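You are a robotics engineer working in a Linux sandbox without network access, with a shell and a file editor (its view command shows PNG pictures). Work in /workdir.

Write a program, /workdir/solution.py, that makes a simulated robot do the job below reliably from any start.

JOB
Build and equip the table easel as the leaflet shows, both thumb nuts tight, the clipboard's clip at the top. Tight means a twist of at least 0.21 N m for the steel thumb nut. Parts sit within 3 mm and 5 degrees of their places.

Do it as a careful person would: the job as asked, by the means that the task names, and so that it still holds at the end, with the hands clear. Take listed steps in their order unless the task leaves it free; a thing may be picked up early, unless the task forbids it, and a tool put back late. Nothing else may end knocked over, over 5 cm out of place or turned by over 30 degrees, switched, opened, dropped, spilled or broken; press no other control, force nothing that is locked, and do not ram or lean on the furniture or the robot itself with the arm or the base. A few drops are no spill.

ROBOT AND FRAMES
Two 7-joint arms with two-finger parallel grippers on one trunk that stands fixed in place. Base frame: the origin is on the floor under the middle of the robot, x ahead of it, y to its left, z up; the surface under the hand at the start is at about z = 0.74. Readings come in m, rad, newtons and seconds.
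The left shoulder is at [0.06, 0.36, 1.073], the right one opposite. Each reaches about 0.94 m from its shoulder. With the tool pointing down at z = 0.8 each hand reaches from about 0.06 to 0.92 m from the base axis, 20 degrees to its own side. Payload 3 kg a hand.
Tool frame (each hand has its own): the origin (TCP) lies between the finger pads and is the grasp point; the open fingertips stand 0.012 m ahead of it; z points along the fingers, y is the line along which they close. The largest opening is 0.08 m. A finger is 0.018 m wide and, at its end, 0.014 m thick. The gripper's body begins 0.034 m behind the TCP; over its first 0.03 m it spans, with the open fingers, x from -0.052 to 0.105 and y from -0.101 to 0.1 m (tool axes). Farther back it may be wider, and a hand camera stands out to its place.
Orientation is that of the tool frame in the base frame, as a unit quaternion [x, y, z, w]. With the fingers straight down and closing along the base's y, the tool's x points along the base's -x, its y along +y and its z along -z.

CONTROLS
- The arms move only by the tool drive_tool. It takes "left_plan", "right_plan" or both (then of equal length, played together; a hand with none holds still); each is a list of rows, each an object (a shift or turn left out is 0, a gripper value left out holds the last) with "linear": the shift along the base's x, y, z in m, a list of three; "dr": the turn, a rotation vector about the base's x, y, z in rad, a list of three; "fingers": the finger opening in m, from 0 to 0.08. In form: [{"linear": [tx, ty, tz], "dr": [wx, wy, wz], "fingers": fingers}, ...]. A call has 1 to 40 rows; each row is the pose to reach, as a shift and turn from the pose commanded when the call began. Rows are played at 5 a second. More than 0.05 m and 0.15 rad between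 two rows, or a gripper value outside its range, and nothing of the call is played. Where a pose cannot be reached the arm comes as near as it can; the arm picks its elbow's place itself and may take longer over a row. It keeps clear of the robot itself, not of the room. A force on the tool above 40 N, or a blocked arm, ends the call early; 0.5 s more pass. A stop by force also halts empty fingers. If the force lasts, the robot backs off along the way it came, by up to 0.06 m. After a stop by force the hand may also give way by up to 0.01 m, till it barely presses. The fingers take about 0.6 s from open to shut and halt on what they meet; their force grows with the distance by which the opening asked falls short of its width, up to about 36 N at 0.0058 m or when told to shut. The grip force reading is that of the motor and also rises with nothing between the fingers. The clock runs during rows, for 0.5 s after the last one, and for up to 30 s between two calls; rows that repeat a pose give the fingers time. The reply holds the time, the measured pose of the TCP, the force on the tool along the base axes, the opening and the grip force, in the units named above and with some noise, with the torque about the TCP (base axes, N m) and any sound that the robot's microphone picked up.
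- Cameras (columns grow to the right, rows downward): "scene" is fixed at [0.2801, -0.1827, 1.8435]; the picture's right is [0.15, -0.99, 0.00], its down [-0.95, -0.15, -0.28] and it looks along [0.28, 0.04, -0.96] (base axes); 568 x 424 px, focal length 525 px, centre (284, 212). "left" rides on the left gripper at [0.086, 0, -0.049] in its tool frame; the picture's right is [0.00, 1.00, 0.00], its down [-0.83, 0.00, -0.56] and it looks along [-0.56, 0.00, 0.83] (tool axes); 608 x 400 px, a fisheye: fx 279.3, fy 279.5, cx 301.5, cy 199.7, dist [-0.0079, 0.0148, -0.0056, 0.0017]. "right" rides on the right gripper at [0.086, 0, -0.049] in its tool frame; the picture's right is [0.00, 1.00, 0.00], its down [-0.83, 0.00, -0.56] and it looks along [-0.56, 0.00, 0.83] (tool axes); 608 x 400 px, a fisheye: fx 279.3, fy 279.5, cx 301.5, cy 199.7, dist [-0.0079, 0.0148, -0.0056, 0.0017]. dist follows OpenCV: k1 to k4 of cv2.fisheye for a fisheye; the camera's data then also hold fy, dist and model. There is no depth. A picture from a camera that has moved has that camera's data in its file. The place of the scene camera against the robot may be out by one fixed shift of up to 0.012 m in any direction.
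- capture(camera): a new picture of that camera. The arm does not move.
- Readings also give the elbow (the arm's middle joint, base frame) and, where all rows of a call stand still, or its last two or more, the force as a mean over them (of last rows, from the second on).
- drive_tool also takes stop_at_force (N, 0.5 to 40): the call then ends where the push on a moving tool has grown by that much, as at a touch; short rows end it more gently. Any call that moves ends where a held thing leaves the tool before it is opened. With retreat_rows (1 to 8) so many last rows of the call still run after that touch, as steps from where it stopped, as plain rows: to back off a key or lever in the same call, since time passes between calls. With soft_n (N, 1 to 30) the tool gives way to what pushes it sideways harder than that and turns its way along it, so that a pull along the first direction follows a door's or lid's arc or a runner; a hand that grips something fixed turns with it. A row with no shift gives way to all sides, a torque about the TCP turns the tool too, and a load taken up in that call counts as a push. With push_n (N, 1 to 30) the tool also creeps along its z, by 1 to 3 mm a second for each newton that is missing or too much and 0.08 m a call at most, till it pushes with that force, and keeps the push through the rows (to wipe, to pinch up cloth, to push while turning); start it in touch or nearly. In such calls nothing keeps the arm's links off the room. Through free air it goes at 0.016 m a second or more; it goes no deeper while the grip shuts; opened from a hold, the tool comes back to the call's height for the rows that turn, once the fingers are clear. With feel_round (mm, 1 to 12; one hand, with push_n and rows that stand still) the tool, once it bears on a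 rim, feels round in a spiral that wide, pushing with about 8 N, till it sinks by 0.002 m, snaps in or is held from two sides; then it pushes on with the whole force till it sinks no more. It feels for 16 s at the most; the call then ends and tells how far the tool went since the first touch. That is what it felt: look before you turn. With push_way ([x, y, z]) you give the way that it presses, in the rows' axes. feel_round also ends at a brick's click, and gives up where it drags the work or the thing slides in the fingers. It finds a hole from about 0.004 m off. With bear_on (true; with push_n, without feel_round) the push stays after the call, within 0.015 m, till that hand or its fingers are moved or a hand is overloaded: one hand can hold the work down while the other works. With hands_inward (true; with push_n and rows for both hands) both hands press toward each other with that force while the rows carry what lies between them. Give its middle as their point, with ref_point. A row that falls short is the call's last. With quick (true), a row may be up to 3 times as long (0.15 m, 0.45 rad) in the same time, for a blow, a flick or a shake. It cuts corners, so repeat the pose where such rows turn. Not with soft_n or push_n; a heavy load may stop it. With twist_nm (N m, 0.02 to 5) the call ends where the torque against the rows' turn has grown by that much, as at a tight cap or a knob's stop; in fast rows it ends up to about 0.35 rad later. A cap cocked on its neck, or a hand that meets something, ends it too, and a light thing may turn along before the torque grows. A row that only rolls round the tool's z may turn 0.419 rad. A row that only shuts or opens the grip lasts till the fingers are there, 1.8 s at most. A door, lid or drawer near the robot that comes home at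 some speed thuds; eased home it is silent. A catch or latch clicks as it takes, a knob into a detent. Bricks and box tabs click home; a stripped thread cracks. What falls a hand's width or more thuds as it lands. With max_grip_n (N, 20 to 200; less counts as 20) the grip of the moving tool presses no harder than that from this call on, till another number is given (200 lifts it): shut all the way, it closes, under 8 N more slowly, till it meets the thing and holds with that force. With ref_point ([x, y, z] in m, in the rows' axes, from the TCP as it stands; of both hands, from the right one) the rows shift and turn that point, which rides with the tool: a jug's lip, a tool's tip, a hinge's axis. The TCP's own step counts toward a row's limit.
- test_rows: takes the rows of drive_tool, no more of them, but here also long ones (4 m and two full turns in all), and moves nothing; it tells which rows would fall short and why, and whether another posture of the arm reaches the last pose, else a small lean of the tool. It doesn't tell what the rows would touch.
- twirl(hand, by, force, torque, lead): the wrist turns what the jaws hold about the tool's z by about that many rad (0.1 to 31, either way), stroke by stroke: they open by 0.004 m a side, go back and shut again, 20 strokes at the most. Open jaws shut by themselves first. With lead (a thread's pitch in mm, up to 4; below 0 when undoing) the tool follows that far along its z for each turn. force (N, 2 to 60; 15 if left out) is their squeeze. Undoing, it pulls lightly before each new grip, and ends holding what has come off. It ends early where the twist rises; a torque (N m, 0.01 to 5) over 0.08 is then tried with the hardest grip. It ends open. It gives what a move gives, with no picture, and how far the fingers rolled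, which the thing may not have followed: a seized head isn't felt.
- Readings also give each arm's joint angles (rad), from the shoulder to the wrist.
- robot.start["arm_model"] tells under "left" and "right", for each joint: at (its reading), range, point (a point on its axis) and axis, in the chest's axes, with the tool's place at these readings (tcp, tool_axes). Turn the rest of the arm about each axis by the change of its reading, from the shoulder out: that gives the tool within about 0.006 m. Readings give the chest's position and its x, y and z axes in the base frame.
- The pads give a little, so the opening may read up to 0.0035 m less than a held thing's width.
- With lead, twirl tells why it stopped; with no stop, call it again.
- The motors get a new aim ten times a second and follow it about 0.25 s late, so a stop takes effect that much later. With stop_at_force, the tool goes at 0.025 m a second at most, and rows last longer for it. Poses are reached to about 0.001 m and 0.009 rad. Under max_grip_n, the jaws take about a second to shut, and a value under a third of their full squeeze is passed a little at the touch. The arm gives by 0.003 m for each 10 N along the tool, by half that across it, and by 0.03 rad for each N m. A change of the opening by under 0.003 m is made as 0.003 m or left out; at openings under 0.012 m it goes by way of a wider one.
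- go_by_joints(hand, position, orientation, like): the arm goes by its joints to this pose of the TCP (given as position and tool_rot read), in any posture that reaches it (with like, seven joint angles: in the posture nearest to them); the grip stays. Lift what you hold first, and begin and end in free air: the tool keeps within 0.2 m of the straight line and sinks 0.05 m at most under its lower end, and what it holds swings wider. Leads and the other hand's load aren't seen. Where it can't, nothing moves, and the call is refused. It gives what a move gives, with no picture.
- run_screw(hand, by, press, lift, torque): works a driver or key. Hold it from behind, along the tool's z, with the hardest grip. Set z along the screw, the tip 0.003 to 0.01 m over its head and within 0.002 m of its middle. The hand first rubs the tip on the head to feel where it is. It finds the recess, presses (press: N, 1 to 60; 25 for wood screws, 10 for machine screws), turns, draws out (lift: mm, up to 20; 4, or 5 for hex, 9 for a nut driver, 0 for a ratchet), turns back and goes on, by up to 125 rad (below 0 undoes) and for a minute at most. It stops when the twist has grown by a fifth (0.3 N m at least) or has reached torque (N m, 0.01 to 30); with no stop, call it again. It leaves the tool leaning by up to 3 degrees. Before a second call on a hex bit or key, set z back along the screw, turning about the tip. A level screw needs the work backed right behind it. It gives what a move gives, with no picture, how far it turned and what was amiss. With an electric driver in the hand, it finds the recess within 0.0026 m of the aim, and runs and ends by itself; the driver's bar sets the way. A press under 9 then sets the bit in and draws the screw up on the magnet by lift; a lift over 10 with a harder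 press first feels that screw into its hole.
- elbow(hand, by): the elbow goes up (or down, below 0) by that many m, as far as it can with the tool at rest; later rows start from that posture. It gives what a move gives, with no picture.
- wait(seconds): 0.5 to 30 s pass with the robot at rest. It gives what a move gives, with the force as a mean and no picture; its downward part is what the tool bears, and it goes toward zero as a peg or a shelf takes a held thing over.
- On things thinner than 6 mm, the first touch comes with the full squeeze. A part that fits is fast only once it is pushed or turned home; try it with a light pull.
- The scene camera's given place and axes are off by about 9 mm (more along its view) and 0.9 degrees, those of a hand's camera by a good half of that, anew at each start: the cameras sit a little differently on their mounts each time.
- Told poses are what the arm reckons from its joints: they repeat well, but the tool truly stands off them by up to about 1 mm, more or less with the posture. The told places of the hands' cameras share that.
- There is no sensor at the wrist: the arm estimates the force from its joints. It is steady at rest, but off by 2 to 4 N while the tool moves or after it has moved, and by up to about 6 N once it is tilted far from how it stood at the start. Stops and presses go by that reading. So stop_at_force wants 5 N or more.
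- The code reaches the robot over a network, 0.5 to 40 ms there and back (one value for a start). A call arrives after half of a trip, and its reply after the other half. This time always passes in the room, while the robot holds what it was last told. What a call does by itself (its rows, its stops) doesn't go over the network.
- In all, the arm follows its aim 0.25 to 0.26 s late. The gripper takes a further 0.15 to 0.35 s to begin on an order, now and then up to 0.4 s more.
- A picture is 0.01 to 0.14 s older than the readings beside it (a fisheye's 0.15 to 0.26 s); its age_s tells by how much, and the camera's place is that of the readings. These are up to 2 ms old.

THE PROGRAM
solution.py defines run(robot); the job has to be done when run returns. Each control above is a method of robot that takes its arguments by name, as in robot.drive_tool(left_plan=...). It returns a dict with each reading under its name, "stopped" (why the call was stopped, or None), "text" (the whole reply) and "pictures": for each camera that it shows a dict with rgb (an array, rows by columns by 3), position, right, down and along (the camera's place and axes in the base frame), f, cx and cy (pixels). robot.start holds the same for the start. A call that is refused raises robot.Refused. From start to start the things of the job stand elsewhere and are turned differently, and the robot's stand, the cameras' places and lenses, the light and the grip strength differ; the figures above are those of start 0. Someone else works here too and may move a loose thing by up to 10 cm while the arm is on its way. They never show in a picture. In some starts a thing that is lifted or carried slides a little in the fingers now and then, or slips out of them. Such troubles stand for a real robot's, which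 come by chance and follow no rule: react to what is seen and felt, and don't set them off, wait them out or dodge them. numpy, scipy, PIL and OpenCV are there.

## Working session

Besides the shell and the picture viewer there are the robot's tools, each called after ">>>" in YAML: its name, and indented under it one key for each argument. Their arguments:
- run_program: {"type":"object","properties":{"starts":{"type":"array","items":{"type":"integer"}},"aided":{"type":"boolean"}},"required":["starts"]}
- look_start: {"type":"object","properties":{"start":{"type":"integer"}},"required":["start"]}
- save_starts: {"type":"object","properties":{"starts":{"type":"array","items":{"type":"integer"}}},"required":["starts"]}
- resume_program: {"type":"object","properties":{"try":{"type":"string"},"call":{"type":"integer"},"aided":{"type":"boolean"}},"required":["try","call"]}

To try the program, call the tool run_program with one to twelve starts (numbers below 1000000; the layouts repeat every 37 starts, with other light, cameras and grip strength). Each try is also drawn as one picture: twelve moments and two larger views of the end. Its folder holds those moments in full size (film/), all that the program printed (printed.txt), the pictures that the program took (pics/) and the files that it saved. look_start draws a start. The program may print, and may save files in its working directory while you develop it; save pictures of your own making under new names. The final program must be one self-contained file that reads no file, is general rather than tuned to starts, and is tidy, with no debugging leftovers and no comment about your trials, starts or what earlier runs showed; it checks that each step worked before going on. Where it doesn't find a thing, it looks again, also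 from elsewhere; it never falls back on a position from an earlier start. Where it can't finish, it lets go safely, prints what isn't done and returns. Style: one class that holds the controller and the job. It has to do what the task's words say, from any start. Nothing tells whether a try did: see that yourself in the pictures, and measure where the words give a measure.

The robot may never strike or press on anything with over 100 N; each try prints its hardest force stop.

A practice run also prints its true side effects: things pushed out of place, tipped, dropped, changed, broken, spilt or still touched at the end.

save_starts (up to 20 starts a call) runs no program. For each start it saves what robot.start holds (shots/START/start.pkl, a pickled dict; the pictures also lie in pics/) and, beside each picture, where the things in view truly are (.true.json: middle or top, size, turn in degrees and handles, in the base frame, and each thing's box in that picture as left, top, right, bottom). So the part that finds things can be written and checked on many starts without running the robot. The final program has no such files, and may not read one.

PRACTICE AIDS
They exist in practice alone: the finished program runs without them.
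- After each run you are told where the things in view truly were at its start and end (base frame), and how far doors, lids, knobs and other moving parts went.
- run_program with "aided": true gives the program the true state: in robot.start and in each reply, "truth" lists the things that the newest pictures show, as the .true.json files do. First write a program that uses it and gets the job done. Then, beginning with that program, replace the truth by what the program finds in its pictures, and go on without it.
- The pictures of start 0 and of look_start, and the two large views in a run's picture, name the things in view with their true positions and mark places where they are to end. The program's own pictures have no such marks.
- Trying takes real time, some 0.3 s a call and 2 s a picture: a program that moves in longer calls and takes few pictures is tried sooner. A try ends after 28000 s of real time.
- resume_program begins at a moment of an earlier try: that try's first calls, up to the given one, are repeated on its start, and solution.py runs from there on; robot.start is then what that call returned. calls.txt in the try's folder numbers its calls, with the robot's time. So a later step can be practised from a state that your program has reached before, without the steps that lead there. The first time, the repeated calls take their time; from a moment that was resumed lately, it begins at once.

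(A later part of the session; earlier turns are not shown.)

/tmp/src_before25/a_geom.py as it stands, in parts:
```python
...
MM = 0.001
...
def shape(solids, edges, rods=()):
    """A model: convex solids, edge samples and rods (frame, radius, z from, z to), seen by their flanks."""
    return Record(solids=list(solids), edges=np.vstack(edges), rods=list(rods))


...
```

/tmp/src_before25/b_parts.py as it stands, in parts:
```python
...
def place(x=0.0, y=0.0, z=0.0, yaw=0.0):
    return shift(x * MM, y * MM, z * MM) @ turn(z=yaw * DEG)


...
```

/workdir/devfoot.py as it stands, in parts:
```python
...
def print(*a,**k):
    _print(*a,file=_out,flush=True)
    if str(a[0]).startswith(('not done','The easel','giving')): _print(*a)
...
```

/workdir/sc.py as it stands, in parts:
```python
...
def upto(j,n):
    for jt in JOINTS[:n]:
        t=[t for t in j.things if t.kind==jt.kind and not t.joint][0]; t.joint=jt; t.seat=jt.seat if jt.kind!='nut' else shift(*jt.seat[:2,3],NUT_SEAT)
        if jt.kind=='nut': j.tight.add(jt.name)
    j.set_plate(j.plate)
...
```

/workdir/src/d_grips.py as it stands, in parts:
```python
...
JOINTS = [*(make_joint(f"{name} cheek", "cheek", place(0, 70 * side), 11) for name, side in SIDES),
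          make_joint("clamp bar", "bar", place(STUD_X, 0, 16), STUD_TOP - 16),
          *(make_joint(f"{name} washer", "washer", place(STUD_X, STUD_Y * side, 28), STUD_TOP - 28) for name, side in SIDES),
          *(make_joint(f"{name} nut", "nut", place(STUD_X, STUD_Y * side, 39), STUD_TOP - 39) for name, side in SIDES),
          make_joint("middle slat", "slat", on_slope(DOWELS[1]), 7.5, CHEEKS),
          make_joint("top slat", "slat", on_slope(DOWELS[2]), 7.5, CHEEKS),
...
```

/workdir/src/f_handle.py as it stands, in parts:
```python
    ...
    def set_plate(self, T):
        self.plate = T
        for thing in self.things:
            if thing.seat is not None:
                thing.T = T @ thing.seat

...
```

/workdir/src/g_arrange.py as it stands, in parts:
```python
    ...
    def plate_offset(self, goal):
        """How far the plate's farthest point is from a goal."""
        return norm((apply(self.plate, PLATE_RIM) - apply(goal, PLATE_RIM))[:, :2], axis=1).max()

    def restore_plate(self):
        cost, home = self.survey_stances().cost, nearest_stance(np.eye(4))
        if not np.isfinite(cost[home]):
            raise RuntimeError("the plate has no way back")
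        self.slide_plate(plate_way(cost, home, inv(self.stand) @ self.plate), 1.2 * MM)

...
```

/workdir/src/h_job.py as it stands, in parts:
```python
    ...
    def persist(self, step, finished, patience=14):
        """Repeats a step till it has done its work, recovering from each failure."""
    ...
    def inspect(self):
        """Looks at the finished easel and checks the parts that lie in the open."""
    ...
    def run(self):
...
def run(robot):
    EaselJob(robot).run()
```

View /workdir/v/m1.png

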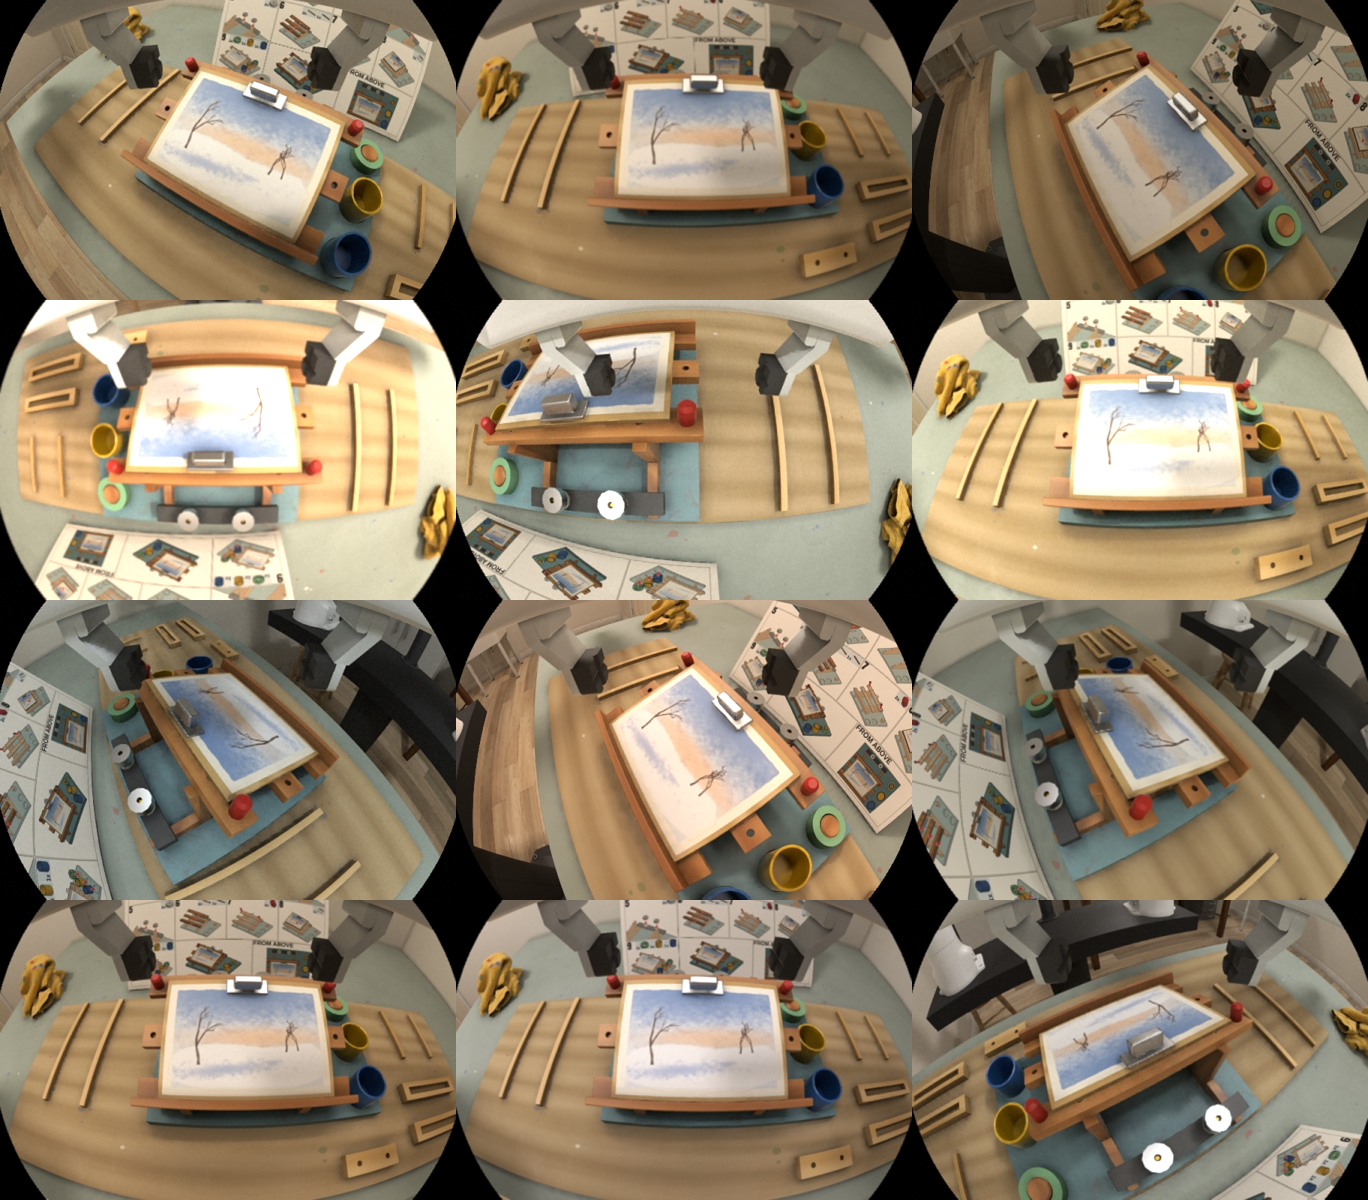

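```bash
cd /workdir && cat rp.py; echo ------; cat r164.py; echo -----; cat st.py; echo ----; cat dry.py | head -120; cat build.py
```

```text
# replay a recorded run offline with the present sources
from st import *
from dev import readlog
class Stop(BaseException): pass
class Tape:
    Refused=KeyError
    def __init__(s,run,n,upto):
        f=glob.glob(f'/workdir/runs/{run}*')[0]; s.L=readlog(f); s.start=s.L[0][2]; s.n=n; s.upto=upto; s.truth=None; s.last=s.start; s.off=0
    def __getattr__(s,name):
        def call(**kw):
            s.n+=1
            if s.n>s.upto: raise Stop
            nm,k,r=s.L[s.n-s.off]
            if nm!=name: print('diverged at',s.n,nm,name); raise Stop
            if r.get('pictures'): s.truth=r.get('truth')
            else: s.last=r
            return r
        return call
def replay(cls,run,n,upto):
    j=load(run,n); j.__class__=cls; j.robot=Tape(run,n,upto)
    try: j.run()
    except Stop: pass
    return j
def true_of(j,t):
    c=apply(t.T,middle_of(t.kind)); xs=[x for x in j.robot.truth or [] if t.kind.split()[0] in x['name']]
    return np.array(min(xs,key=lambda x:norm(x['centre']-c))['centre']) if xs else c*np.nan
------
from sc import *
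k=sys.argv[1]
if k=='a':
    j,p=s164(); play(j,3)
    j,p=s167(-53,110); play(j,12)
else:
    j,p=s167(); play(j,12)
    j,p=s164(132); play(j,3)
-----
import sys; _a=sys.argv; sys.argv=_a[:1]
from dry import *
sys.argv=_a
def load(run,n):
    f=glob.glob(f'/workdir/runs/{run}*')[0]; i=int(f.split('start')[-1])%37
    j=dry(i); j.astray=[]; j.missed=[]; j.__dict__.update(pickle.load(open(f'{f}/state_{n}.pkl','rb'))[1])
    for t in j.things:
        if t.joint: t.joint=next(x for x in JOINTS if x.name==t.joint.name)
    for t in j.things+j.lost: t.origin=getattr(t,'origin',t.T)
    for a in j.arms: a.aimed=a.tool; a.allowed=1
    return j
def why(j,w,P,table=None,every=False):
    for a in j.arms:
        S=j.solids(w)+moved(P,SHAPES[w.kind].solids); seen=0
        for i,g in enumerate(table or GRIPS[w.kind]):
            T=P@g.T; p=posture(a,T)
            if T[2,2]<-0.43 and abs(T[2,1])<0.4 and (j.jaws_for(a,T,g.width,S) or every) and p.stretch<0.75 and seen<14:
                seen+=1; print(' ',a.name,i,'axis',T[:3,2],'cam',T[:3,0],'in part',g.T[:3,2],'strain',strain(a,T).round(2),'st %.3f bend %.2f roll %.2f sw %.2f'%(p.stretch,p.bend,p.roll,p.swivel),j.jaws_for(a,T,g.width,S),'lee %.1f'%(1000*leeway(a,T,g.width+4*MM,S)))
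----
import sys,traceback
from fake import *
VERB='-v' in sys.argv
class Dry(EaselJob):
    def drive(s,arm,poses,fingers=None,**o):
        arm.joints=np.zeros(7)
        arm.parked=False
        for A,B in zip([arm.tool]+poses,poses):
            if norm((A-B)[:3,3])>0.0501 or norm(untwist(A@inv(B))[3:])>0.1501: s.log.append(f'BIGROW {sys._getframe(1).f_code.co_name} {mm(inv(A)@B)}')
        st=max(posture(arm,T).stretch for T in poses)
        if st>0.714: s.log.append(f'REACH {st:.3f} {sys._getframe(2).f_code.co_name}')
        s.t+=len(poses)*0.2+0.6; arm.aimed=arm.tool=poses[-1]
        if fingers is not None: arm.opening=fingers or s.expect
        if arm.load: arm.load.T=arm.tool@arm.load.in_hand
    def grasp(s,plan): s.expect=plan.grip.width; s.log.append(f'{plan.thing.kind[:4]}:{plan.arm.name[0]}') if VERB else 0; r=super().grasp(plan); s.expect=0; return r
    def check_place(s,thing,arm): s.lay(thing,thing.T)
    def look(s,arm): return Record(T=arm.tool@arm.mount,tool=arm.tool)
    def measure_easel(s,*a): s.set_plate(s.plate)
    def persist(s,a,b,c=2): super().persist(a,b,c+2)
    def measure_load(s,*a,**k): pass
    def measure_thing(s,*a,**k): return True
    def ease_in(s,joint,arm,seat): s.go(arm,s.aim(arm,seat)); return True
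    def find_missing(s):
        for t in s.lost: s.things.append(t); s.lay(t,s.rest)
        s.lost=[]
    def inspect(s): s.checked=True
    def trace(s,tag,*a):
        if tag in('shelve',): s.log.append(f'shelve {a[0]} {a[1][0]} {a[2][:3].round().astype(int)}'+(f' tilt {a[2][3:].round()}' if norm(a[2][3:5])>5 else '')); s.rest=a[4]
        if tag=='handover': s.log.append(f'handover {a}')
        if tag=='drag': s.log.append(f'drag {a[0]} {a[1][0]} {(a[2][:2]*1000).round()}')
        if tag=='handle': s.log.append(f'by {a[0][0]} {a[1][:3].round().astype(int)} {a[2]}')
        if tag=='DONE' and s.mounted(a[0]): pickle.dump({k:v for k,v in s.__dict__.items() if k!='robot'},open(f'/workdir/v/dry_{s.i}.pkl','wb'))
        if tag=='way': s.log.append(f'PLATE {a[1][[0,1,5]]}')
        if tag=='stroke' and (a[1]<16 or VERB): s.log.append(f'stroke {a[0][0]} {a[1]}')
        if tag=='DONE' and VERB: print(f'  {a[0]} t={s.t:.0f} cpu={time.process_time()-s.c0:.0f}',s.log); s.log.clear()
def dry(i,resume=False):
    j=fake(i); j.__class__=Dry; j.log=[]; j.t=0; j.ready=True; j.expect=0; j.robot.Refused=KeyError; j.i=i
    if resume:
        j.__dict__.update(pickle.load(open(f'/workdir/v/dry_{i}.pkl','rb')))
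        for t in j.things:
            if t.joint: t.joint=next(x for x in JOINTS if x.name==t.joint.name)
    j.c0=time.process_time(); return j
for i in map(int,[a for a in sys.argv[1:] if a.isdigit()]):
    j=dry(i,'-r' in sys.argv)
    print(i,mm(j.plate)[:2],flush=True)
    try: j.run()
    except Exception: traceback.print_exc()
    print(f'   t={j.t:.0f} cpu={time.process_time()-j.c0:.0f}','; '.join(j.log),flush=True)
import sys,glob,base64
fs=sorted(glob.glob('/workdir/src/*.py')); src=''
for f in fs:
    t=open(f).read().rstrip()+'\n'
    src+=t if not src else ('\n' if t.startswith('    ') else '\n\n')+t
if len(sys.argv)==1:
    src=src.replace('    def trace(self, *items):\n        pass\n\n','')
    src=''.join(l for l in src.splitlines(True) if not l.lstrip().startswith('self.trace('))
    assert 'trace(' not in src.replace('trace_long',''), 'trace left'
for f in sys.argv[1:]:
    if f.endswith('.pkl'): src+='\nSTATE=%r\n'%base64.b64encode(open(f,'rb').read()).decode()
    else: src+=open(f).read()
open('/workdir/solution.py','w').write(src); compile(src,'solution.py','exec'); print(src.count('\n'),'lines')
```

```bash
cd /workdir && for d in runs/0[0-3]*; do n=$(wc -l < $d/calls.txt 2>/dev/null); f=$(head -1 $d/calls.txt 2>/dev/null| cut -c1-40); p=$(ls -tr $d/pics 2>/dev/null| head -1); echo "$d calls=$n first='$f' birth=$(stat -c %w $d | cut -c9-19) sol=$(stat -c %y $d/solution.py | cut -c9-19) pic0=$(stat -c %y $d/pics/$p | cut -c9-19) end=$(stat -c %y $d/film.png | cut -c9-19)"; done | head -70; for d in runs/04[345]*; do echo "$d birth=$(stat -c %w $d | cut -c9-19) sol=$(stat -c %y $d/solution.py | cut -c9-19) end=$(stat -c %y $d/film.png | cut -c9-19)"; done; cat fake.py; cat sc.py | head -60; cat dev.py | head -60; cat devfoot.py
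```

```text
runs/003_start0 calls=17 first='1 1.5 s drive_tool' birth=25 02:22:39 sol=25 02:22:39 pic0=01 00:00:00 end=01 00:00:00
runs/004_start0 calls=116 first='1 2.3 s drive_tool' birth=25 02:24:59 sol=25 02:24:59 pic0=01 00:00:00 end=01 00:00:00
runs/005_start1 calls=29 first='1 2.1 s drive_tool' birth=25 02:30:38 sol=25 02:30:38 pic0=01 00:00:00 end=01 00:00:00
runs/006_start1 calls=20 first='1 2.1 s drive_tool' birth=25 02:31:59 sol=25 02:31:59 pic0=01 00:00:00 end=01 00:00:00
runs/007_start0 calls=82 first='1 2.3 s drive_tool' birth=25 02:40:04 sol=25 02:40:04 pic0=01 00:00:00 end=01 00:00:00
runs/008_start0 calls=60 first='1 2.9 s drive_tool' birth=25 02:42:18 sol=25 02:42:18 pic0=01 00:00:00 end=01 00:00:00
runs/009_start1 calls=33 first='1 1.6 s drive_tool' birth=25 03:01:42 sol=25 03:01:42 pic0=01 00:00:00 end=01 00:00:00
runs/010_start11 calls=32 first='1 2.2 s drive_tool' birth=25 03:03:23 sol=25 03:03:23 pic0=01 00:00:00 end=01 00:00:00
runs/010_start13 calls=32 first='1 1.8 s drive_tool' birth=25 03:04:02 sol=25 03:04:02 pic0=01 00:00:00 end=01 00:00:00
runs/010_start15 calls=33 first='1 1.8 s drive_tool' birth=25 03:03:22 sol=25 03:03:22 pic0=01 00:00:00 end=01 00:00:00
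runs/010_start16 calls=32 first='1 2.0 s drive_tool' birth=25 03:04:35 sol=25 03:04:35 pic0=01 00:00:00 end=01 00:00:00
runs/010_start17 calls=32 first='1 1.8 s drive_tool' birth=25 03:04:05 sol=25 03:04:05 pic0=01 00:00:00 end=01 00:00:00
runs/010_start21 calls=33 first='1 1.8 s drive_tool' birth=25 03:04:03 sol=25 03:04:03 pic0=01 00:00:00 end=01 00:00:00
runs/010_start25 calls=32 first='1 1.6 s drive_tool' birth=25 03:04:04 sol=25 03:04:04 pic0=01 00:00:00 end=01 00:00:00
runs/010_start3 calls=32 first='1 2.2 s drive_tool' birth=25 03:03:22 sol=25 03:03:22 pic0=01 00:00:00 end=01 00:00:00
runs/010_start31 calls=32 first='1 1.7 s drive_tool' birth=25 03:04:34 sol=25 03:04:34 pic0=01 00:00:00 end=01 00:00:00
runs/010_start9 calls=32 first='1 1.7 s drive_tool' birth=25 03:03:21 sol=25 03:03:21 pic0=01 00:00:00 end=01 00:00:00
runs/011_start26 calls=105 first='1 1.7 s drive_tool' birth=25 03:23:56 sol=25 03:23:56 pic0=01 00:00:00 end=01 00:00:00
runs/012_start26 calls=114 first='1 1.7 s drive_tool' birth=25 03:28:11 sol=25 03:28:11 pic0=01 00:00:00 end=01 00:00:00
runs/013_start26 calls=124 first='1 1.7 s drive_tool' birth=25 03:33:09 sol=25 03:33:09 pic0=01 00:00:00 end=01 00:00:00
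runs/014_start26 calls=113 first='1 1.7 s drive_tool' birth=25 03:35:12 sol=25 03:35:12 pic0=01 00:00:00 end=01 00:00:00
runs/015_start26 calls=158 first='1 1.7 s drive_tool' birth=25 03:36:10 sol=25 03:36:10 pic0=01 00:00:00 end=01 00:00:00
runs/016_start26 calls=123 first='1 1.7 s drive_tool' birth=25 03:40:12 sol=25 03:40:12 pic0= end=01 00:00:00
runs/017_start26 calls=219 first='1 1.7 s drive_tool' birth=25 03:41:29 sol=25 03:41:29 pic0=01 00:00:00 end=01 00:00:00
runs/018_start26 calls=229 first='1 1.7 s drive_tool' birth=25 03:48:51 sol=25 03:48:51 pic0=01 00:00:00 end=01 00:00:00
runs/019_start4 calls=37 first='1 2.2 s drive_tool' birth=25 03:57:40 sol=25 03:57:40 pic0=01 00:00:00 end=01 00:00:00
runs/020_start4 calls=91 first='1 2.2 s drive_tool' birth=25 04:01:32 sol=25 04:01:32 pic0=01 00:00:00 end=01 00:00:00
runs/021_start4 calls=386 first='1 2.2 s drive_tool' birth=25 04:16:34 sol=25 04:16:34 pic0=01 00:00:00 end=01 00:00:00
runs/022_start1 calls=584 first='1 1.6 s drive_tool' birth=25 04:52:58 sol=25 04:52:58 pic0=01 00:00:00 end=01 00:00:00
runs/023_start1 calls=579 first='1 1.6 s drive_tool' birth=25 05:26:16 sol=25 05:26:16 pic0=01 00:00:00 end=01 00:00:00
runs/024_start1 calls=744 first='1 1.6 s drive_tool' birth=25 05:48:35 sol=25 05:48:35 pic0=01 00:00:00 end=01 00:00:00
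runs/025_start1 calls=711 first='1 1.6 s drive_tool' birth=25 06:01:47 sol=25 06:01:47 pic0=01 00:00:00 end=01 00:00:00
runs/026_start0 calls=708 first='1 1.9 s drive_tool' birth=25 06:33:27 sol=25 06:33:27 pic0=01 00:00:00 end=01 00:00:00
runs/026_start14 calls=617 first='1 2.1 s drive_tool' birth=25 06:32:52 sol=25 06:32:52 pic0=01 00:00:00 end=01 00:00:00
runs/026_start16 calls=975 first='1 1.9 s drive_tool' birth=25 06:32:52 sol=25 06:32:52 pic0=01 00:00:00 end=01 00:00:00
runs/026_start20 calls=498 first='1 2.3 s drive_tool' birth=25 06:32:52 sol=25 06:32:52 pic0=01 00:00:00 end=01 00:00:00
runs/026_start6 calls=729 first='1 2.4 s drive_tool' birth=25 06:33:20 sol=25 06:33:20 pic0=01 00:00:00 end=01 00:00:00
runs/026_start9 calls=998 first='1 1.7 s drive_tool' birth=25 06:32:51 sol=25 06:32:51 pic0=01 00:00:00 end=01 00:00:00
runs/027_start38 calls=836 first='1 1.6 s drive_tool' birth=25 07:27:19 sol=25 07:27:19 pic0=01 00:00:00 end=01 00:00:00
runs/027_start40 calls=687 first='1 1.6 s drive_tool' birth=25 07:27:22 sol=25 07:27:22 pic0=01 00:00:00 end=01 00:00:00
runs/027_start43 calls=765 first='1 1.9 s drive_tool' birth=25 07:27:22 sol=25 07:27:22 pic0=01 00:00:00 end=01 00:00:00
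runs/027_start51 calls=612 first='1 2.1 s drive_tool' birth=25 07:27:47 sol=25 07:27:47 pic0=01 00:00:00 end=01 00:00:00
runs/027_start53 calls=1315 first='1 2.2 s drive_tool' birth=25 07:27:22 sol=25 07:27:22 pic0=01 00:00:00 end=01 00:00:00
runs/027_start57 calls=470 first='1 1.6 s drive_tool' birth=25 07:27:43 sol=25 07:27:43 pic0=01 00:00:00 end=01 00:00:00
runs/028_start41 calls=643 first='1 2.2 s drive_tool' birth=25 08:44:41 sol=25 08:44:41 pic0=01 00:00:00 end=01 00:00:00
runs/028_start50 calls=650 first='1 1.9 s drive_tool' birth=25 08:43:23 sol=25 08:43:23 pic0=01 00:00:00 end=01 00:00:00
runs/028_start52 calls=1049 first='1 2.1 s drive_tool' birth=25 08:44:30 sol=25 08:44:30 pic0=01 00:00:00 end=01 00:00:00
runs/028_start58 calls=349 first='1 1.9 s drive_tool' birth=25 08:44:35 sol=25 08:44:35 pic0=01 00:00:00 end=01 00:00:00
runs/028_start62 calls=576 first='1 1.6 s drive_tool' birth=25 08:43:15 sol=25 08:43:15 pic0=01 00:00:00 end=01 00:00:00
runs/028_start88 calls=607 first='1 1.8 s drive_tool' birth=25 08:43:10 sol=25 08:43:10 pic0=01 00:00:00 end=01 00:00:00
runs/028_start90 calls=763 first='1 1.9 s drive_tool' birth=25 08:43:23 sol=25 08:43:23 pic0=01 00:00:00 end=01 00:00:00
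runs/028_start94 calls=740 first='1 1.5 s drive_tool' birth=25 08:44:41 sol=25 08:44:41 pic0=01 00:00:00 end=01 00:00:00
runs/029_start62 calls=793 first='1 1.6 s drive_tool' birth=25 09:53:04 sol=25 09:53:04 pic0=01 00:00:00 end=01 00:00:00
runs/030_start62 calls=823 first='1 1.6 s drive_tool' birth=25 10:36:43 sol=25 10:36:43 pic0=01 00:00:00 end=01 00:00:00
runs/031_start39 calls=705 first='1 1.9 s drive_tool' birth=25 10:51:47 sol=25 10:51:47 pic0=01 00:00:00 end=01 00:00:00
runs/031_start42 calls=634 first='1 2.3 s drive_tool' birth=25 10:51:48 sol=25 10:51:49 pic0=01 00:00:00 end=01 00:00:00
runs/031_start44 calls=820 first='1 1.9 s drive_tool' birth=25 10:52:48 sol=25 10:52:48 pic0=01 00:00:00 end=01 00:00:00
runs/031_start50 calls=561 first='1 1.9 s drive_tool' birth=25 10:51:49 sol=25 10:51:49 pic0=01 00:00:00 end=01 00:00:00
runs/031_start58 calls=346 first='1 1.9 s drive_tool' birth=25 10:51:46 sol=25 10:51:46 pic0=01 00:00:00 end=01 00:00:00
runs/031_start88 calls=784 first='1 1.7 s drive_tool' birth=25 10:52:54 sol=25 10:52:54 pic0=01 00:00:00 end=01 00:00:00
runs/032_start42 calls=593 first='1 2.3 s drive_tool' birth=25 11:56:28 sol=25 11:56:28 pic0=01 00:00:00 end=01 00:00:00
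runs/033_start42 calls=1520 first='1 2.3 s drive_tool' birth=25 12:25:45 sol=25 12:25:45 pic0=01 00:00:00 end=01 00:00:00
runs/034_start10 calls=497 first='1 1.7 s drive_tool' birth=25 13:27:30 sol=25 13:27:30 pic0=01 00:00:00 end=01 00:00:00
runs/034_start11 calls=496 first='1 2.2 s drive_tool' birth=25 13:28:34 sol=25 13:28:34 pic0=01 00:00:00 end=01 00:00:00
runs/034_start12 calls=469 first='1 1.8 s drive_tool' birth=25 13:28:03 sol=25 13:28:03 pic0=01 00:00:00 end=01 00:00:00
runs/034_start17 calls=696 first='1 1.8 s drive_tool' birth=25 13:27:30 sol=25 13:27:30 pic0=01 00:00:00 end=01 00:00:00
runs/034_start18 calls=908 first='1 1.7 s drive_tool' birth=25 13:27:56 sol=25 13:27:56 pic0=01 00:00:00 end=01 00:00:00
runs/034_start19 calls=92 first='1 1.8 s drive_tool' birth=25 13:27:29 sol=25 13:27:29 pic0=01 00:00:00 end=01 00:00:00
runs/034_start22 calls=781 first='1 1.8 s drive_tool' birth=25 13:28:41 sol=25 13:28:41 pic0=01 00:00:00 end=01 00:00:00
runs/034_start23 calls=800 first='1 1.6 s drive_tool' birth=25 13:28:40 sol=25 13:28:40 pic0=01 00:00:00 end=01 00:00:00
runs/043_start157 birth=25 22:15:18 sol=25 22:15:18 end=01 00:00:00
runs/043_start158 birth=25 22:14:47 sol=25 22:14:47 end=01 00:00:00
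runs/043_start159 birth=25 22:14:46 sol=25 22:14:46 end=01 00:00:00
runs/043_start160 birth=25 22:14:44 sol=25 22:14:44 end=01 00:00:00
runs/043_start161 birth=25 22:15:19 sol=25 22:15:19 end=01 00:00:00
runs/043_start162 birth=25 22:14:05 sol=25 22:14:05 end=01 00:00:00
runs/043_start163 birth=25 22:15:13 sol=25 22:15:13 end=01 00:00:00
runs/043_start164 birth=25 22:14:02 sol=25 22:14:02 end=01 00:00:00
runs/043_start165 birth=25 22:14:41 sol=25 22:14:41 end=01 00:00:00
runs/043_start166 birth=25 22:14:09 sol=25 22:14:09 end=01 00:00:00
runs/043_start167 birth=25 22:15:19 sol=25 22:15:19 end=01 00:00:00
runs/043_start188 birth=25 22:14:09 sol=25 22:14:09 end=01 00:00:00
runs/044_start164 birth=25 23:13:25 sol=25 23:13:25 end=01 00:00:00
runs/044_start167 birth=25 23:13:25 sol=25 23:13:25 end=01 00:00:00
runs/045_start168 birth=25 23:49:15 sol=25 23:49:15 end=01 00:00:00
runs/045_start169 birth=25 23:50:06 sol=25 23:50:07 end=01 00:00:00
runs/045_start170 birth=25 23:49:18 sol=25 23:49:18 end=01 00:00:00
runs/045_start171 birth=25 23:50:06 sol=25 23:50:06 end=01 00:00:00
runs/045_start172 birth=25 23:49:41 sol=25 23:49:41 end=01 00:00:00
runs/045_start174 birth=25 23:49:36 sol=25 23:49:36 end=01 00:00:00
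runs/045_start175 birth=25 23:49:40 sol=25 23:49:40 end=01 00:00:00
runs/045_start176 birth=25 23:49:41 sol=25 23:49:41 end=01 00:00:00
runs/045_start177 birth=25 23:49:58 sol=25 23:49:58 end=01 00:00:00
runs/045_start178 birth=25 23:49:18 sol=25 23:49:18 end=01 00:00:00
runs/045_start201 birth=25 23:50:02 sol=25 23:50:02 end=01 00:00:00
runs/045_start204 birth=25 23:49:18 sol=25 23:49:18 end=01 00:00:00
import glob,time,pickle
exec(compile('\n\n'.join(open(f).read().rstrip()+'\n' for f in sorted(glob.glob('/workdir/src/*.py'))),'all','exec'))
from tab import truth
np.set_printoptions(precision=2,suppress=True,linewidth=200)
def mm(T): return np.r_[T[:3,3]*1000, untwist(T)[3:]/DEG].round(1)
NAMES={'washer':'washer','nut':'nut','peg':'peg','tape':'tape','yellow':'yellow cup','blue':'blue cup'}
def fake(i):
    st=pickle.load(open(f'/workdir/shots/{i}/start.pkl','rb'))
    j=EaselJob(Record(start=st)); T=truth(i); le=[t for t in T if 'ledge' in t['name']][0]
    j.stand=j.plate=pose(np.array(le['centre'])-[.105,.277,.008])
    j.things=[Record(kind=k,T=j.stand@A,seat=None, joint=None) for k,A in RACKED+[('leaflet',place(165,-70))]]
    for t in T:
        for k,kind in NAMES.items():
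            if k in t['name']:
                c=np.array(t['centre']); l=apply(inv(j.stand),c)
                R=turn(y=-t['tilt']*DEG) if l[0]<-0.205 or t['tilt']>80 else turn(x=-t['tilt']*DEG)
                if kind=='peg' and t['tilt']>80: R=turn(y=np.pi/2)
                if kind=='nut' and i==9: R=turn(z=39*DEG)@R
                j.things.append(Record(kind=kind)); j.lay(j.things[-1],pose(c)@R@pose(-middle_of(kind)))
    return j
from st import *
def upto(j,n):
    for jt in JOINTS[:n]:
        t=[t for t in j.things if t.kind==jt.kind and not t.joint][0]; t.joint=jt; t.seat=jt.seat if jt.kind!='nut' else shift(*jt.seat[:2,3],NUT_SEAT)
        if jt.kind=='nut': j.tight.add(jt.name)
    j.set_plate(j.plate)
def lie(j,peg,x,y,yaw): j.lay(peg,resting('peg',turn(z=yaw*DEG)@turn(y=90*DEG),apply(j.stand,(x*MM,y*MM,0)),j.stand[2,3]+MAT*MM))
def s164(yaw=-48,x=-129,y=-161):
    j=dry(16); j.missed=[]; j.astray=[]; upto(j,2); p=j.loose('peg')
    lie(j,p[0],x,y,yaw); j.lay(p[1],j.stand@place(-128,-225,MAT+9)@resting('peg',np.eye(4),np.zeros(3),-9*MM)); return j,p
def s167(a=127,b=-70):
    j=dry(19); j.missed=[]; j.astray=[]; upto(j,10); j.restored=['slat']; j.set_plate(j.stand@place(15.6,-34.6,0,9)); p=j.loose('peg')
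    lie(j,p[0],-40,-265,a); lie(j,p[1],49,-244,b); return j,p
def play(j,n,patience=6):
    t=time.time()
    try:
        while j.next_joint() and JOINTS.index(j.next_joint())<n:
            jt=j.next_joint(); j.persist(lambda:j.advance(jt),lambda:j.next_joint() is not jt,patience-2)
        r='OK'
    except RuntimeError as e: r='FAIL '+str(e)
    print(r,round(time.time()-t),'; '.join(j.log),flush=True)
if __name__=='__main__':
    for j,p in (s164(),s167()):
        for peg in p:
            hs=list(j.holds_through(peg,[(a,h) for a in j.arms for h in drags_for(peg)],[shift(z=2*MM)]))
            print(mm(inv(j.stand)@peg.T),'plan',bool(j.plan(peg,peg.T)),'holds',len(hs),'dist',round(1000*distance('peg',shift(z=2*MM)@peg.T,j.solids(peg)),1))
    j,p=s164(); peg=p[0]; T0=peg.T
    for y in range(-200,-70,12):
        print(y,''.join('#' if j.plan(peg,*[pose((x+129)*MM*np.array([1,0,0])+(y+161)*MM*np.array([0,1,0]))@T0]*2) else '.' for x in range(-172,-120,4)),flush=True)
import pickle, glob, os
for _f in ['a_geom','b_parts','c_vision','c_vision2','d_arm']:
    if os.path.exists(f'/workdir/src/{_f}.py'): exec(compile(open(f'/workdir/src/{_f}.py').read(),_f,'exec'))
def draw(view,items,scale=2,flip=True,crop=None,gain=1.2):
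    im=cv2.resize(np.clip(view.image[...,::-1]*gain,0,255).astype(np.uint8),None,fx=scale,fy=scale,interpolation=cv2.INTER_CUBIC)
    for edges,col in items:
        for u in project(view,edges[:,:3]):
            cv2.circle(im,tuple(int(round(((x+0.5)*scale-0.5)*16)) for x in u),12,col,-1,cv2.LINE_AA,4)
    if crop is not None:
        u=project(view,crop[0]); r=crop[1]; im=cv2.getRectSubPix(im,(int(2*r*scale),int(2*r*scale)),(float(u[0]*scale),float(u[1]*scale)))
    return np.ascontiguousarray(im[::-1,::-1]) if flip else im
def tile(ims,cols,out='/workdir/v/m1.png'):
    ims=list(ims); H=max(i.shape[0] for i in ims); W=max(i.shape[1] for i in ims)
    ims=[cv2.copyMakeBorder(i,0,H-i.shape[0],0,W-i.shape[1],0) for i in ims]
    while len(ims)%cols: ims.append(ims[0]*0)
    cv2.imwrite(out,np.vstack([np.hstack(ims[i:i+cols]) for i in range(0,len(ims),cols)]))
def readlog(folder):
    out=[]
    with open(f'{folder}/log.pkl','rb') as f:
        while True:
            try: out.append(pickle.load(f))
            except EOFError: return out
def survey(folder):
    stand,views=pickle.load(open(f'{folder}/views.pkl','rb'))
    caps=[r for n,kw,r in readlog(folder) if n=='capture'][-len(views):]
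    for v,r in zip(views,caps): v.image=make_view(list(r['pictures'].values())[0]).image; v.hand=list(r['pictures'])[0]
    return stand,views
np.set_printoptions(precision=2,suppress=True,linewidth=200)
def mm(T): return np.r_[T[:3,3]*1000, untwist(T)[3:]/DEG].round(2)

# ================================================================ DEV
import pickle, time, os, traceback, base64
np.set_printoptions(precision=2, suppress=True, linewidth=200)
STATE=None; DROPS=(); NDROPS=3; SEED=0
_out=open('trace.txt','w'); _print=print
def print(*a,**k):
    _print(*a,file=_out,flush=True)
    if str(a[0]).startswith(('not done','The easel','giving')): _print(*a)
class Recorder:
    def __init__(s, robot, n=0):
        s._r=robot; s.start=robot.start; s.Refused=robot.Refused; s.n=n; s.f=open('log.pkl','wb'); pickle.dump(('start',{},robot.start),s.f); s.last=robot.start; s.truth=robot.start.get('truth')
    def __getattr__(s, name):
        def call(**kw):
            s.n+=1
            r=getattr(s._r,name)(**kw); pickle.dump((name,kw,r),s.f); s.f.flush()
            if 'left_position' in r: s.last=r
            if r.get('pictures') and r.get('truth'): s.truth=r['truth']
            if (r.get('stopped') and not kw.get('stop_at_force')) or any('out of reach' in k for k in r): print(f'   [{s.n}] {name} stopped:',(r.get('stopped') or 'REACH')[:110])
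            snd=[(k,v) for k,v in r.items() if 'sound' in k or 'heard' in k]
            if snd: print(f'   [{s.n}] SOUND',snd)
            return r
        return call
def mm(T): return np.r_[T[:3,3]*1000, untwist(T)[3:]/DEG].round(2)
def six(v): return np.r_[v[:3]*1000,v[3:]/DEG].round(2)
def draw(view,items,scale=2,gain=1.2):
    im=cv2.resize(np.clip(view.image[...,::-1]*gain,0,255).astype(np.uint8),None,fx=scale,fy=scale,interpolation=cv2.INTER_CUBIC)
    for edges,col in items:
        for u in project(view,edges[:,:3]):
            cv2.circle(im,tuple(int(round(((x+0.5)*scale-0.5)*16)) for x in u),12,col,-1,cv2.LINE_AA,4)
    return np.ascontiguousarray(im[::-1,::-1])
DEVNAMES={'washer':'washer','nut':'nut','peg':'peg','tape':'tape','yellow':'yellow cup','blue':'blue cup'}
class Dev(EaselJob):
    def __init__(s,robot):
        if STATE:
            n,d=pickle.loads(base64.b64decode(STATE)); s.astray=[]; s.searched=[]; s.missed=[]; s.__dict__.update(d); s.restored=s.restored if isinstance(s.restored,list) else []; s.robot=Recorder(robot,n); s.relink(); [setattr(a,"allowed",1) for a in s.arms]; [setattr(a,"aimed",getattr(a,"aimed",a.tool)) for a in s.arms]
        else: super().__init__(Recorder(robot))
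    def relink(s):
        for t in s.things:
            if t.joint: t.joint=next(j for j in JOINTS if j.name==t.joint.name)
    def save(s,tag):
        pickle.dump((s.robot.n,{k:v for k,v in s.__dict__.items() if k not in('robot',)}),open(f'state_{s.robot.n}.pkl','wb')); print(f'== [{s.robot.n}] t={s.robot.last.get("time_s",0):.0f} cpu={time.process_time():.0f}',tag)
    def look(s,arm):
        v=super().look(arm); v.n=s.robot.n; v.items=[]
        pickle.dump(Record(**{**vars(v),'image':None}),open(f'view_{v.n}.pkl','wb'))
        return v
    def trace(s,tag,*a):
        if a and isinstance(a[0],Record):
            view,model,found,prior,others=a
            print(f'   [{view.n}] {tag:9s} sup {found.support:.2f} n {found.count:.0f} d',mm(inv(prior)@found.T),)
            view.items.append((visible_edges(view,model,found.T,others),[(0,0,255),(0,255,0),(255,255,0),(255,0,255)][len(view.items)%4]))
            pickle.dump(Record(**{**vars(view),'image':None}),open(f'view_{view.n}.pkl','wb'))
        elif tag=='DONE':
            if not hasattr(s,'saved'): s.saved=set()
            if a[0] in s.saved or not s.mounted(a[0]): return
            s.saved.add(a[0]); t=s.mounted(a[0])[0]; s.save(a[0]+' '+s.versus(t))
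        elif tag=='found': print(f'   [{s.robot.n}] found',*a,s.versus(Record(kind=a[0],T=s.stand@pose(a[1][:3]/1000)@turn(*a[1][3:]*DEG))))
        elif tag=='shelve': print(f'   [{s.robot.n}]',tag,*a[:4])
        else: print(f'   [{s.robot.n}]',tag,*[six(x) if isinstance(x,np.ndarray) and x.shape==(6,) and tag in('error','after','seated','sits','step','felt') else x for x in a])
    def from_truth(s):
        for t in s.robot.start['truth']:
            for k,kind in DEVNAMES.items():
                if k in t['name']:
                    c=np.array(t['centre']); l=apply(inv(s.stand),c)
                    R=turn(y=-t['tilt']*DEG) if l[0]<-0.205 or t['tilt']>80 else turn(x=-t['tilt']*DEG)
                    s.things.append(Record(kind=kind,T=pose(c)@R@pose(-middle_of(kind)),seat=None, joint=None))
    def versus(s,t):
        c=apply(t.T,middle_of(t.kind)); xs=[x for x in s.robot.truth or [] if t.kind.split()[0] in x['name']]
        if not xs: return ''
        x=min(xs,key=lambda x:norm(x['centre']-c)); return f"TRUE d={((c-x['centre'])*1000).round(1)} tilt {x['tilt']} vs {angle_between(t.T[:3,2],UP)/DEG:.0f}"
    def find_missing(s):
        m=s.missing()
        try: super().find_missing()
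        except RuntimeError as e:
            if 'not found' in str(e):
                s.nf=getattr(s,'nf',0)+1
                if s.nf>=1: print('giving up (dev):',e); raise KeyError('dev stop')
            raise
        if m: s.save('found')
    def recover(s):
        print(f'   [{s.robot.n}] recover'); super().recover(); s.save('recovered')
    def follow(s,arm,goal,fingers=None):
        if not hasattr(s,'drops'):
            s.rng=np.random.default_rng(int(s.robot.start['left_position'][0]*1e6)+SEED); s.drops={}
            for k in (s.rng.choice(DROPS,min(NDROPS,len(DROPS)),replace=False) if DROPS else ()): s.drops[str(k)]=int(s.rng.integers(1,3 if k in('cheek','washer','nut','slat','peg') else 2))
            print('DROPS',s.drops)
        k=arm.load and arm.load.kind
        if k in s.drops and k in DROPS:
            s.drops[k]-=1
            if s.drops[k]==0:
                poses=[arm.tool]+s.route(arm,goal,arm.opening); rows=paced(poses,[0.012]*len(poses)); share=s.rng.uniform(0.1,0.9); i=max(1,int(len(rows)*share))
                s.drive(arm,rows[:i])
                print(f'   [{s.robot.n}] INJECT drop {k} share {share:.2f} at',mm(inv(s.stand)@arm.load.T))
                thing,arm.load=arm.load,None
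                more=(rows[i:]+rows[-1:]*5)[:5]
                if k=='cheek': more=[shift(z=0.01*n)@T for n,T in enumerate(more)]
                s.drive(arm,more,min(0.08,arm.opening+0.008)); arm.load=thing
                s.drive(arm,[arm.aimed]*4,0)
        super().follow(arm,goal,fingers)
    def advance(s,joint):
        if getattr(s,'cur',None)!=joint.name: s.cur=joint.name; s.n0=s.robot.n
        if s.robot.n-s.n0>(330 if joint.kind=='nut' else 230) or s.robot.n>1250 and not STATE: print('giving up (dev): too long'); s.save('stop'); raise KeyError('dev stop')
        return super().advance(joint)
    def slide_plate(s,*a):
        super().slide_plate(*a); s.save('slid')stat: cannot statx 'runs/016_start26/pics/': No such file or directory
```

```bash
cd /workdir && python - <<'E'
import cv2,glob,numpy as np
ims=[]
for s in (176,177):
    f=sorted(glob.glob(f'runs/045_start{s}/film/*.png'))[-1]
    im=cv2.imread(f); print(f,im.shape); h,w=im.shape[:2]
    ims.append(cv2.resize(im[int(h*.08):int(h*.72),int(w*.25):int(w*.8)],None,fx=2,fy=2,interpolation=cv2.INTER_CUBIC))
cv2.imwrite('v/n176.png',np.hstack(ims))
E
```

```text
runs/045_start176/film/11_1577s.png (400, 640, 3)
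runs/045_start177/film/11_1600s.png (400, 640, 3)
```

View /workdir/v/n176.png

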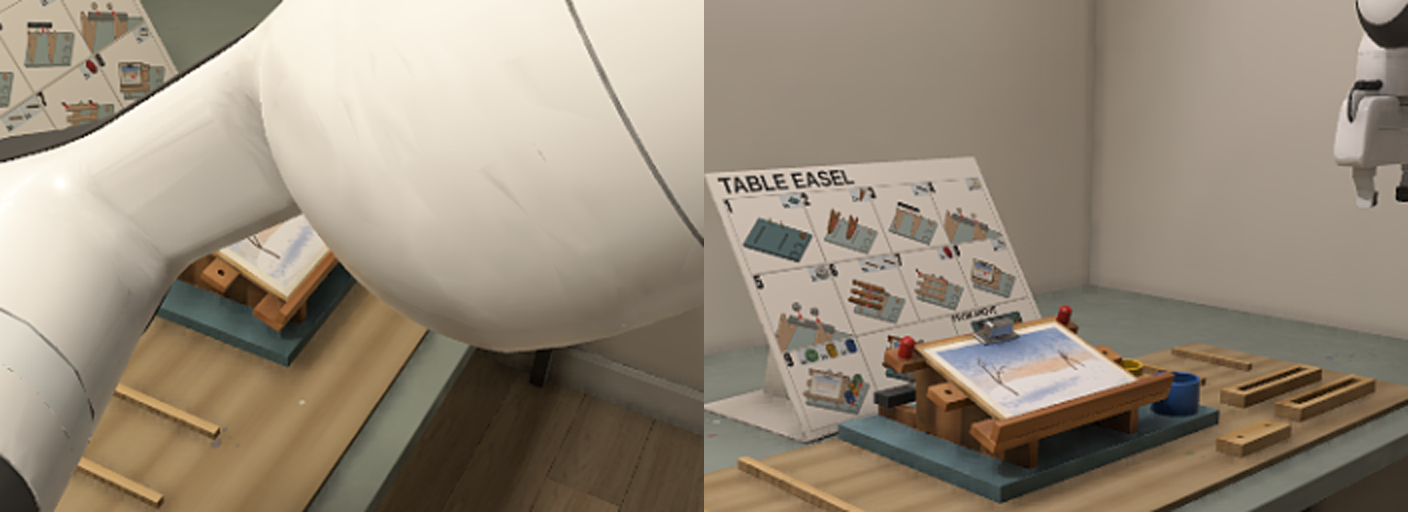

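```bash
cd /workdir && for d in runs/044* runs/045_start172 runs/032* runs/022* runs/029* runs/024*; do echo "$d calls=$(wc -l < $d/calls.txt) last='$(tail -1 $d/calls.txt)' birth=$(stat -c %w $d | cut -c9-19) filmbirth=$(stat -c %w $d/film.png | cut -c9-19)"; done
F=$(grep -l "def inspect" src/*.py); echo $F; python - "$F" <<'E'
import sys
f=sys.argv[1]; s=open(f).read()
old='''    def next_joint(self):'''
new='''    def wind_up(self):
        """Slides the finished easel back if it stands away from its place, and inspects it."""
        if self.plate_offset(self.stand) > 8 * MM and self.restored.count("easel") < 2:
            self.restored.append("easel")
            return self.restore_plate()
        return self.inspect()

    def next_joint(self):'''
assert s.count(old)==1; s=s.replace(old,new)
old='self.persist(self.inspect, lambda: self.checked or self.next_joint(), 3)'
assert s.count(old)==1; s=s.replace(old,'self.persist(self.wind_up, lambda: self.checked or self.next_joint(), 4)')
old='''        print("not done: "'''
new='''        if self.ready and self.plate_offset(self.stand) > 0.02:
            undone.append("sliding the plate back to its place")
        print("not done: "'''
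assert s.count(old)==1; s=s.replace(old,new)
open(f,'w').write(s)
E
cat > r172.py <<'E'
from sc import *
k=sys.argv[1]
j=dry(24); j.missed=[]; j.astray=[]
if k=='a':
    upto(j,len(JOINTS)-1); j.restored=['slat','yellow cup']; j.find_kit=None; j.run()
else:
    upto(j,len(JOINTS)); j.set_plate(j.stand@place(*{'b':(-13,88,0,5),'c':(-13,60,0,5),'d':(-40,30,0,15),'e':(0,0,0,0)}[k])); j.run()
print(k,mm(inv(j.stand)@j.plate),round(j.t),'; '.join(j.log))
E
for k in a b c d e; do timeout 70 python r172.py $k > v/o172$k.txt 2>&1 & done; wait; tail -n 5 v/o172?.txt
```

```text
runs/044_start164 calls=824 last='824 1962.9 s drive_tool' birth=25 23:13:25 filmbirth=25 23:46:37
runs/044_start167 calls=977 last='977 2034.0 s drive_tool' birth=25 23:13:25 filmbirth=25 23:47:50
runs/045_start172 calls=681 last='681 1608.7 s drive_tool' birth=25 23:49:41 filmbirth=26 00:28:07
runs/032_start42 calls=593 last='593 1328.7 s drive_tool' birth=25 11:56:28 filmbirth=25 12:23:56
runs/022_start1 calls=584 last='584 1279.8 s drive_tool' birth=25 04:52:58 filmbirth=25 05:16:05
runs/029_start62 calls=793 last='793 1645.7 s drive_tool' birth=25 09:53:04 filmbirth=25 10:30:20
runs/024_start1 calls=744 last='744 1473.3 s drive_tool' birth=25 05:48:35 filmbirth=25 05:57:54
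src/h_job.py
==> v/o172a.txt <==
The easel is built and equipped.
a [0. 0. 0. 0. 0. 0.] 49 

==> v/o172b.txt <==
trouble: the plate can't be taken hold of
trouble: the plate can't be taken hold of
not done: sliding the plate back to its place
b [-13.  88.   0.   0.   0.   5.] 14 PLATE [0. 0. 0.]; PLATE [0. 0. 0.]

==> v/o172c.txt <==
trouble: the plate can't be taken hold of
trouble: the plate can't be taken hold of
not done: sliding the plate back to its place
c [-13.  60.   0.   0.   0.   5.] 14 PLATE [0. 0. 0.]; PLATE [0. 0. 0.]

==> v/o172d.txt <==
trouble: the plate can't be taken hold of
trouble: the plate can't be taken hold of
not done: sliding the plate back to its place
d [-40.  30.   0.   0.   0.  15.] 14 PLATE [0. 0. 0.]; PLATE [0. 0. 0.]

==> v/o172e.txt <==
The easel is built and equipped.
e [0. 0. 0. 0. 0. 0.] 9 
```

```bash
cd /workdir && python - <<'E'
import cv2,glob,os,numpy as np
ims=[]
for s in (176,177):
    fs=sorted(glob.glob(f'runs/045_start{s}/pics/*.png'),key=lambda f:int(os.path.basename(f).split('_')[0]))
    ims.append(np.ascontiguousarray(cv2.imread(fs[-2])[::-1,::-1]))
cv2.imwrite('v/n176.png',np.hstack(ims))
E
```

```text
(no output)
```

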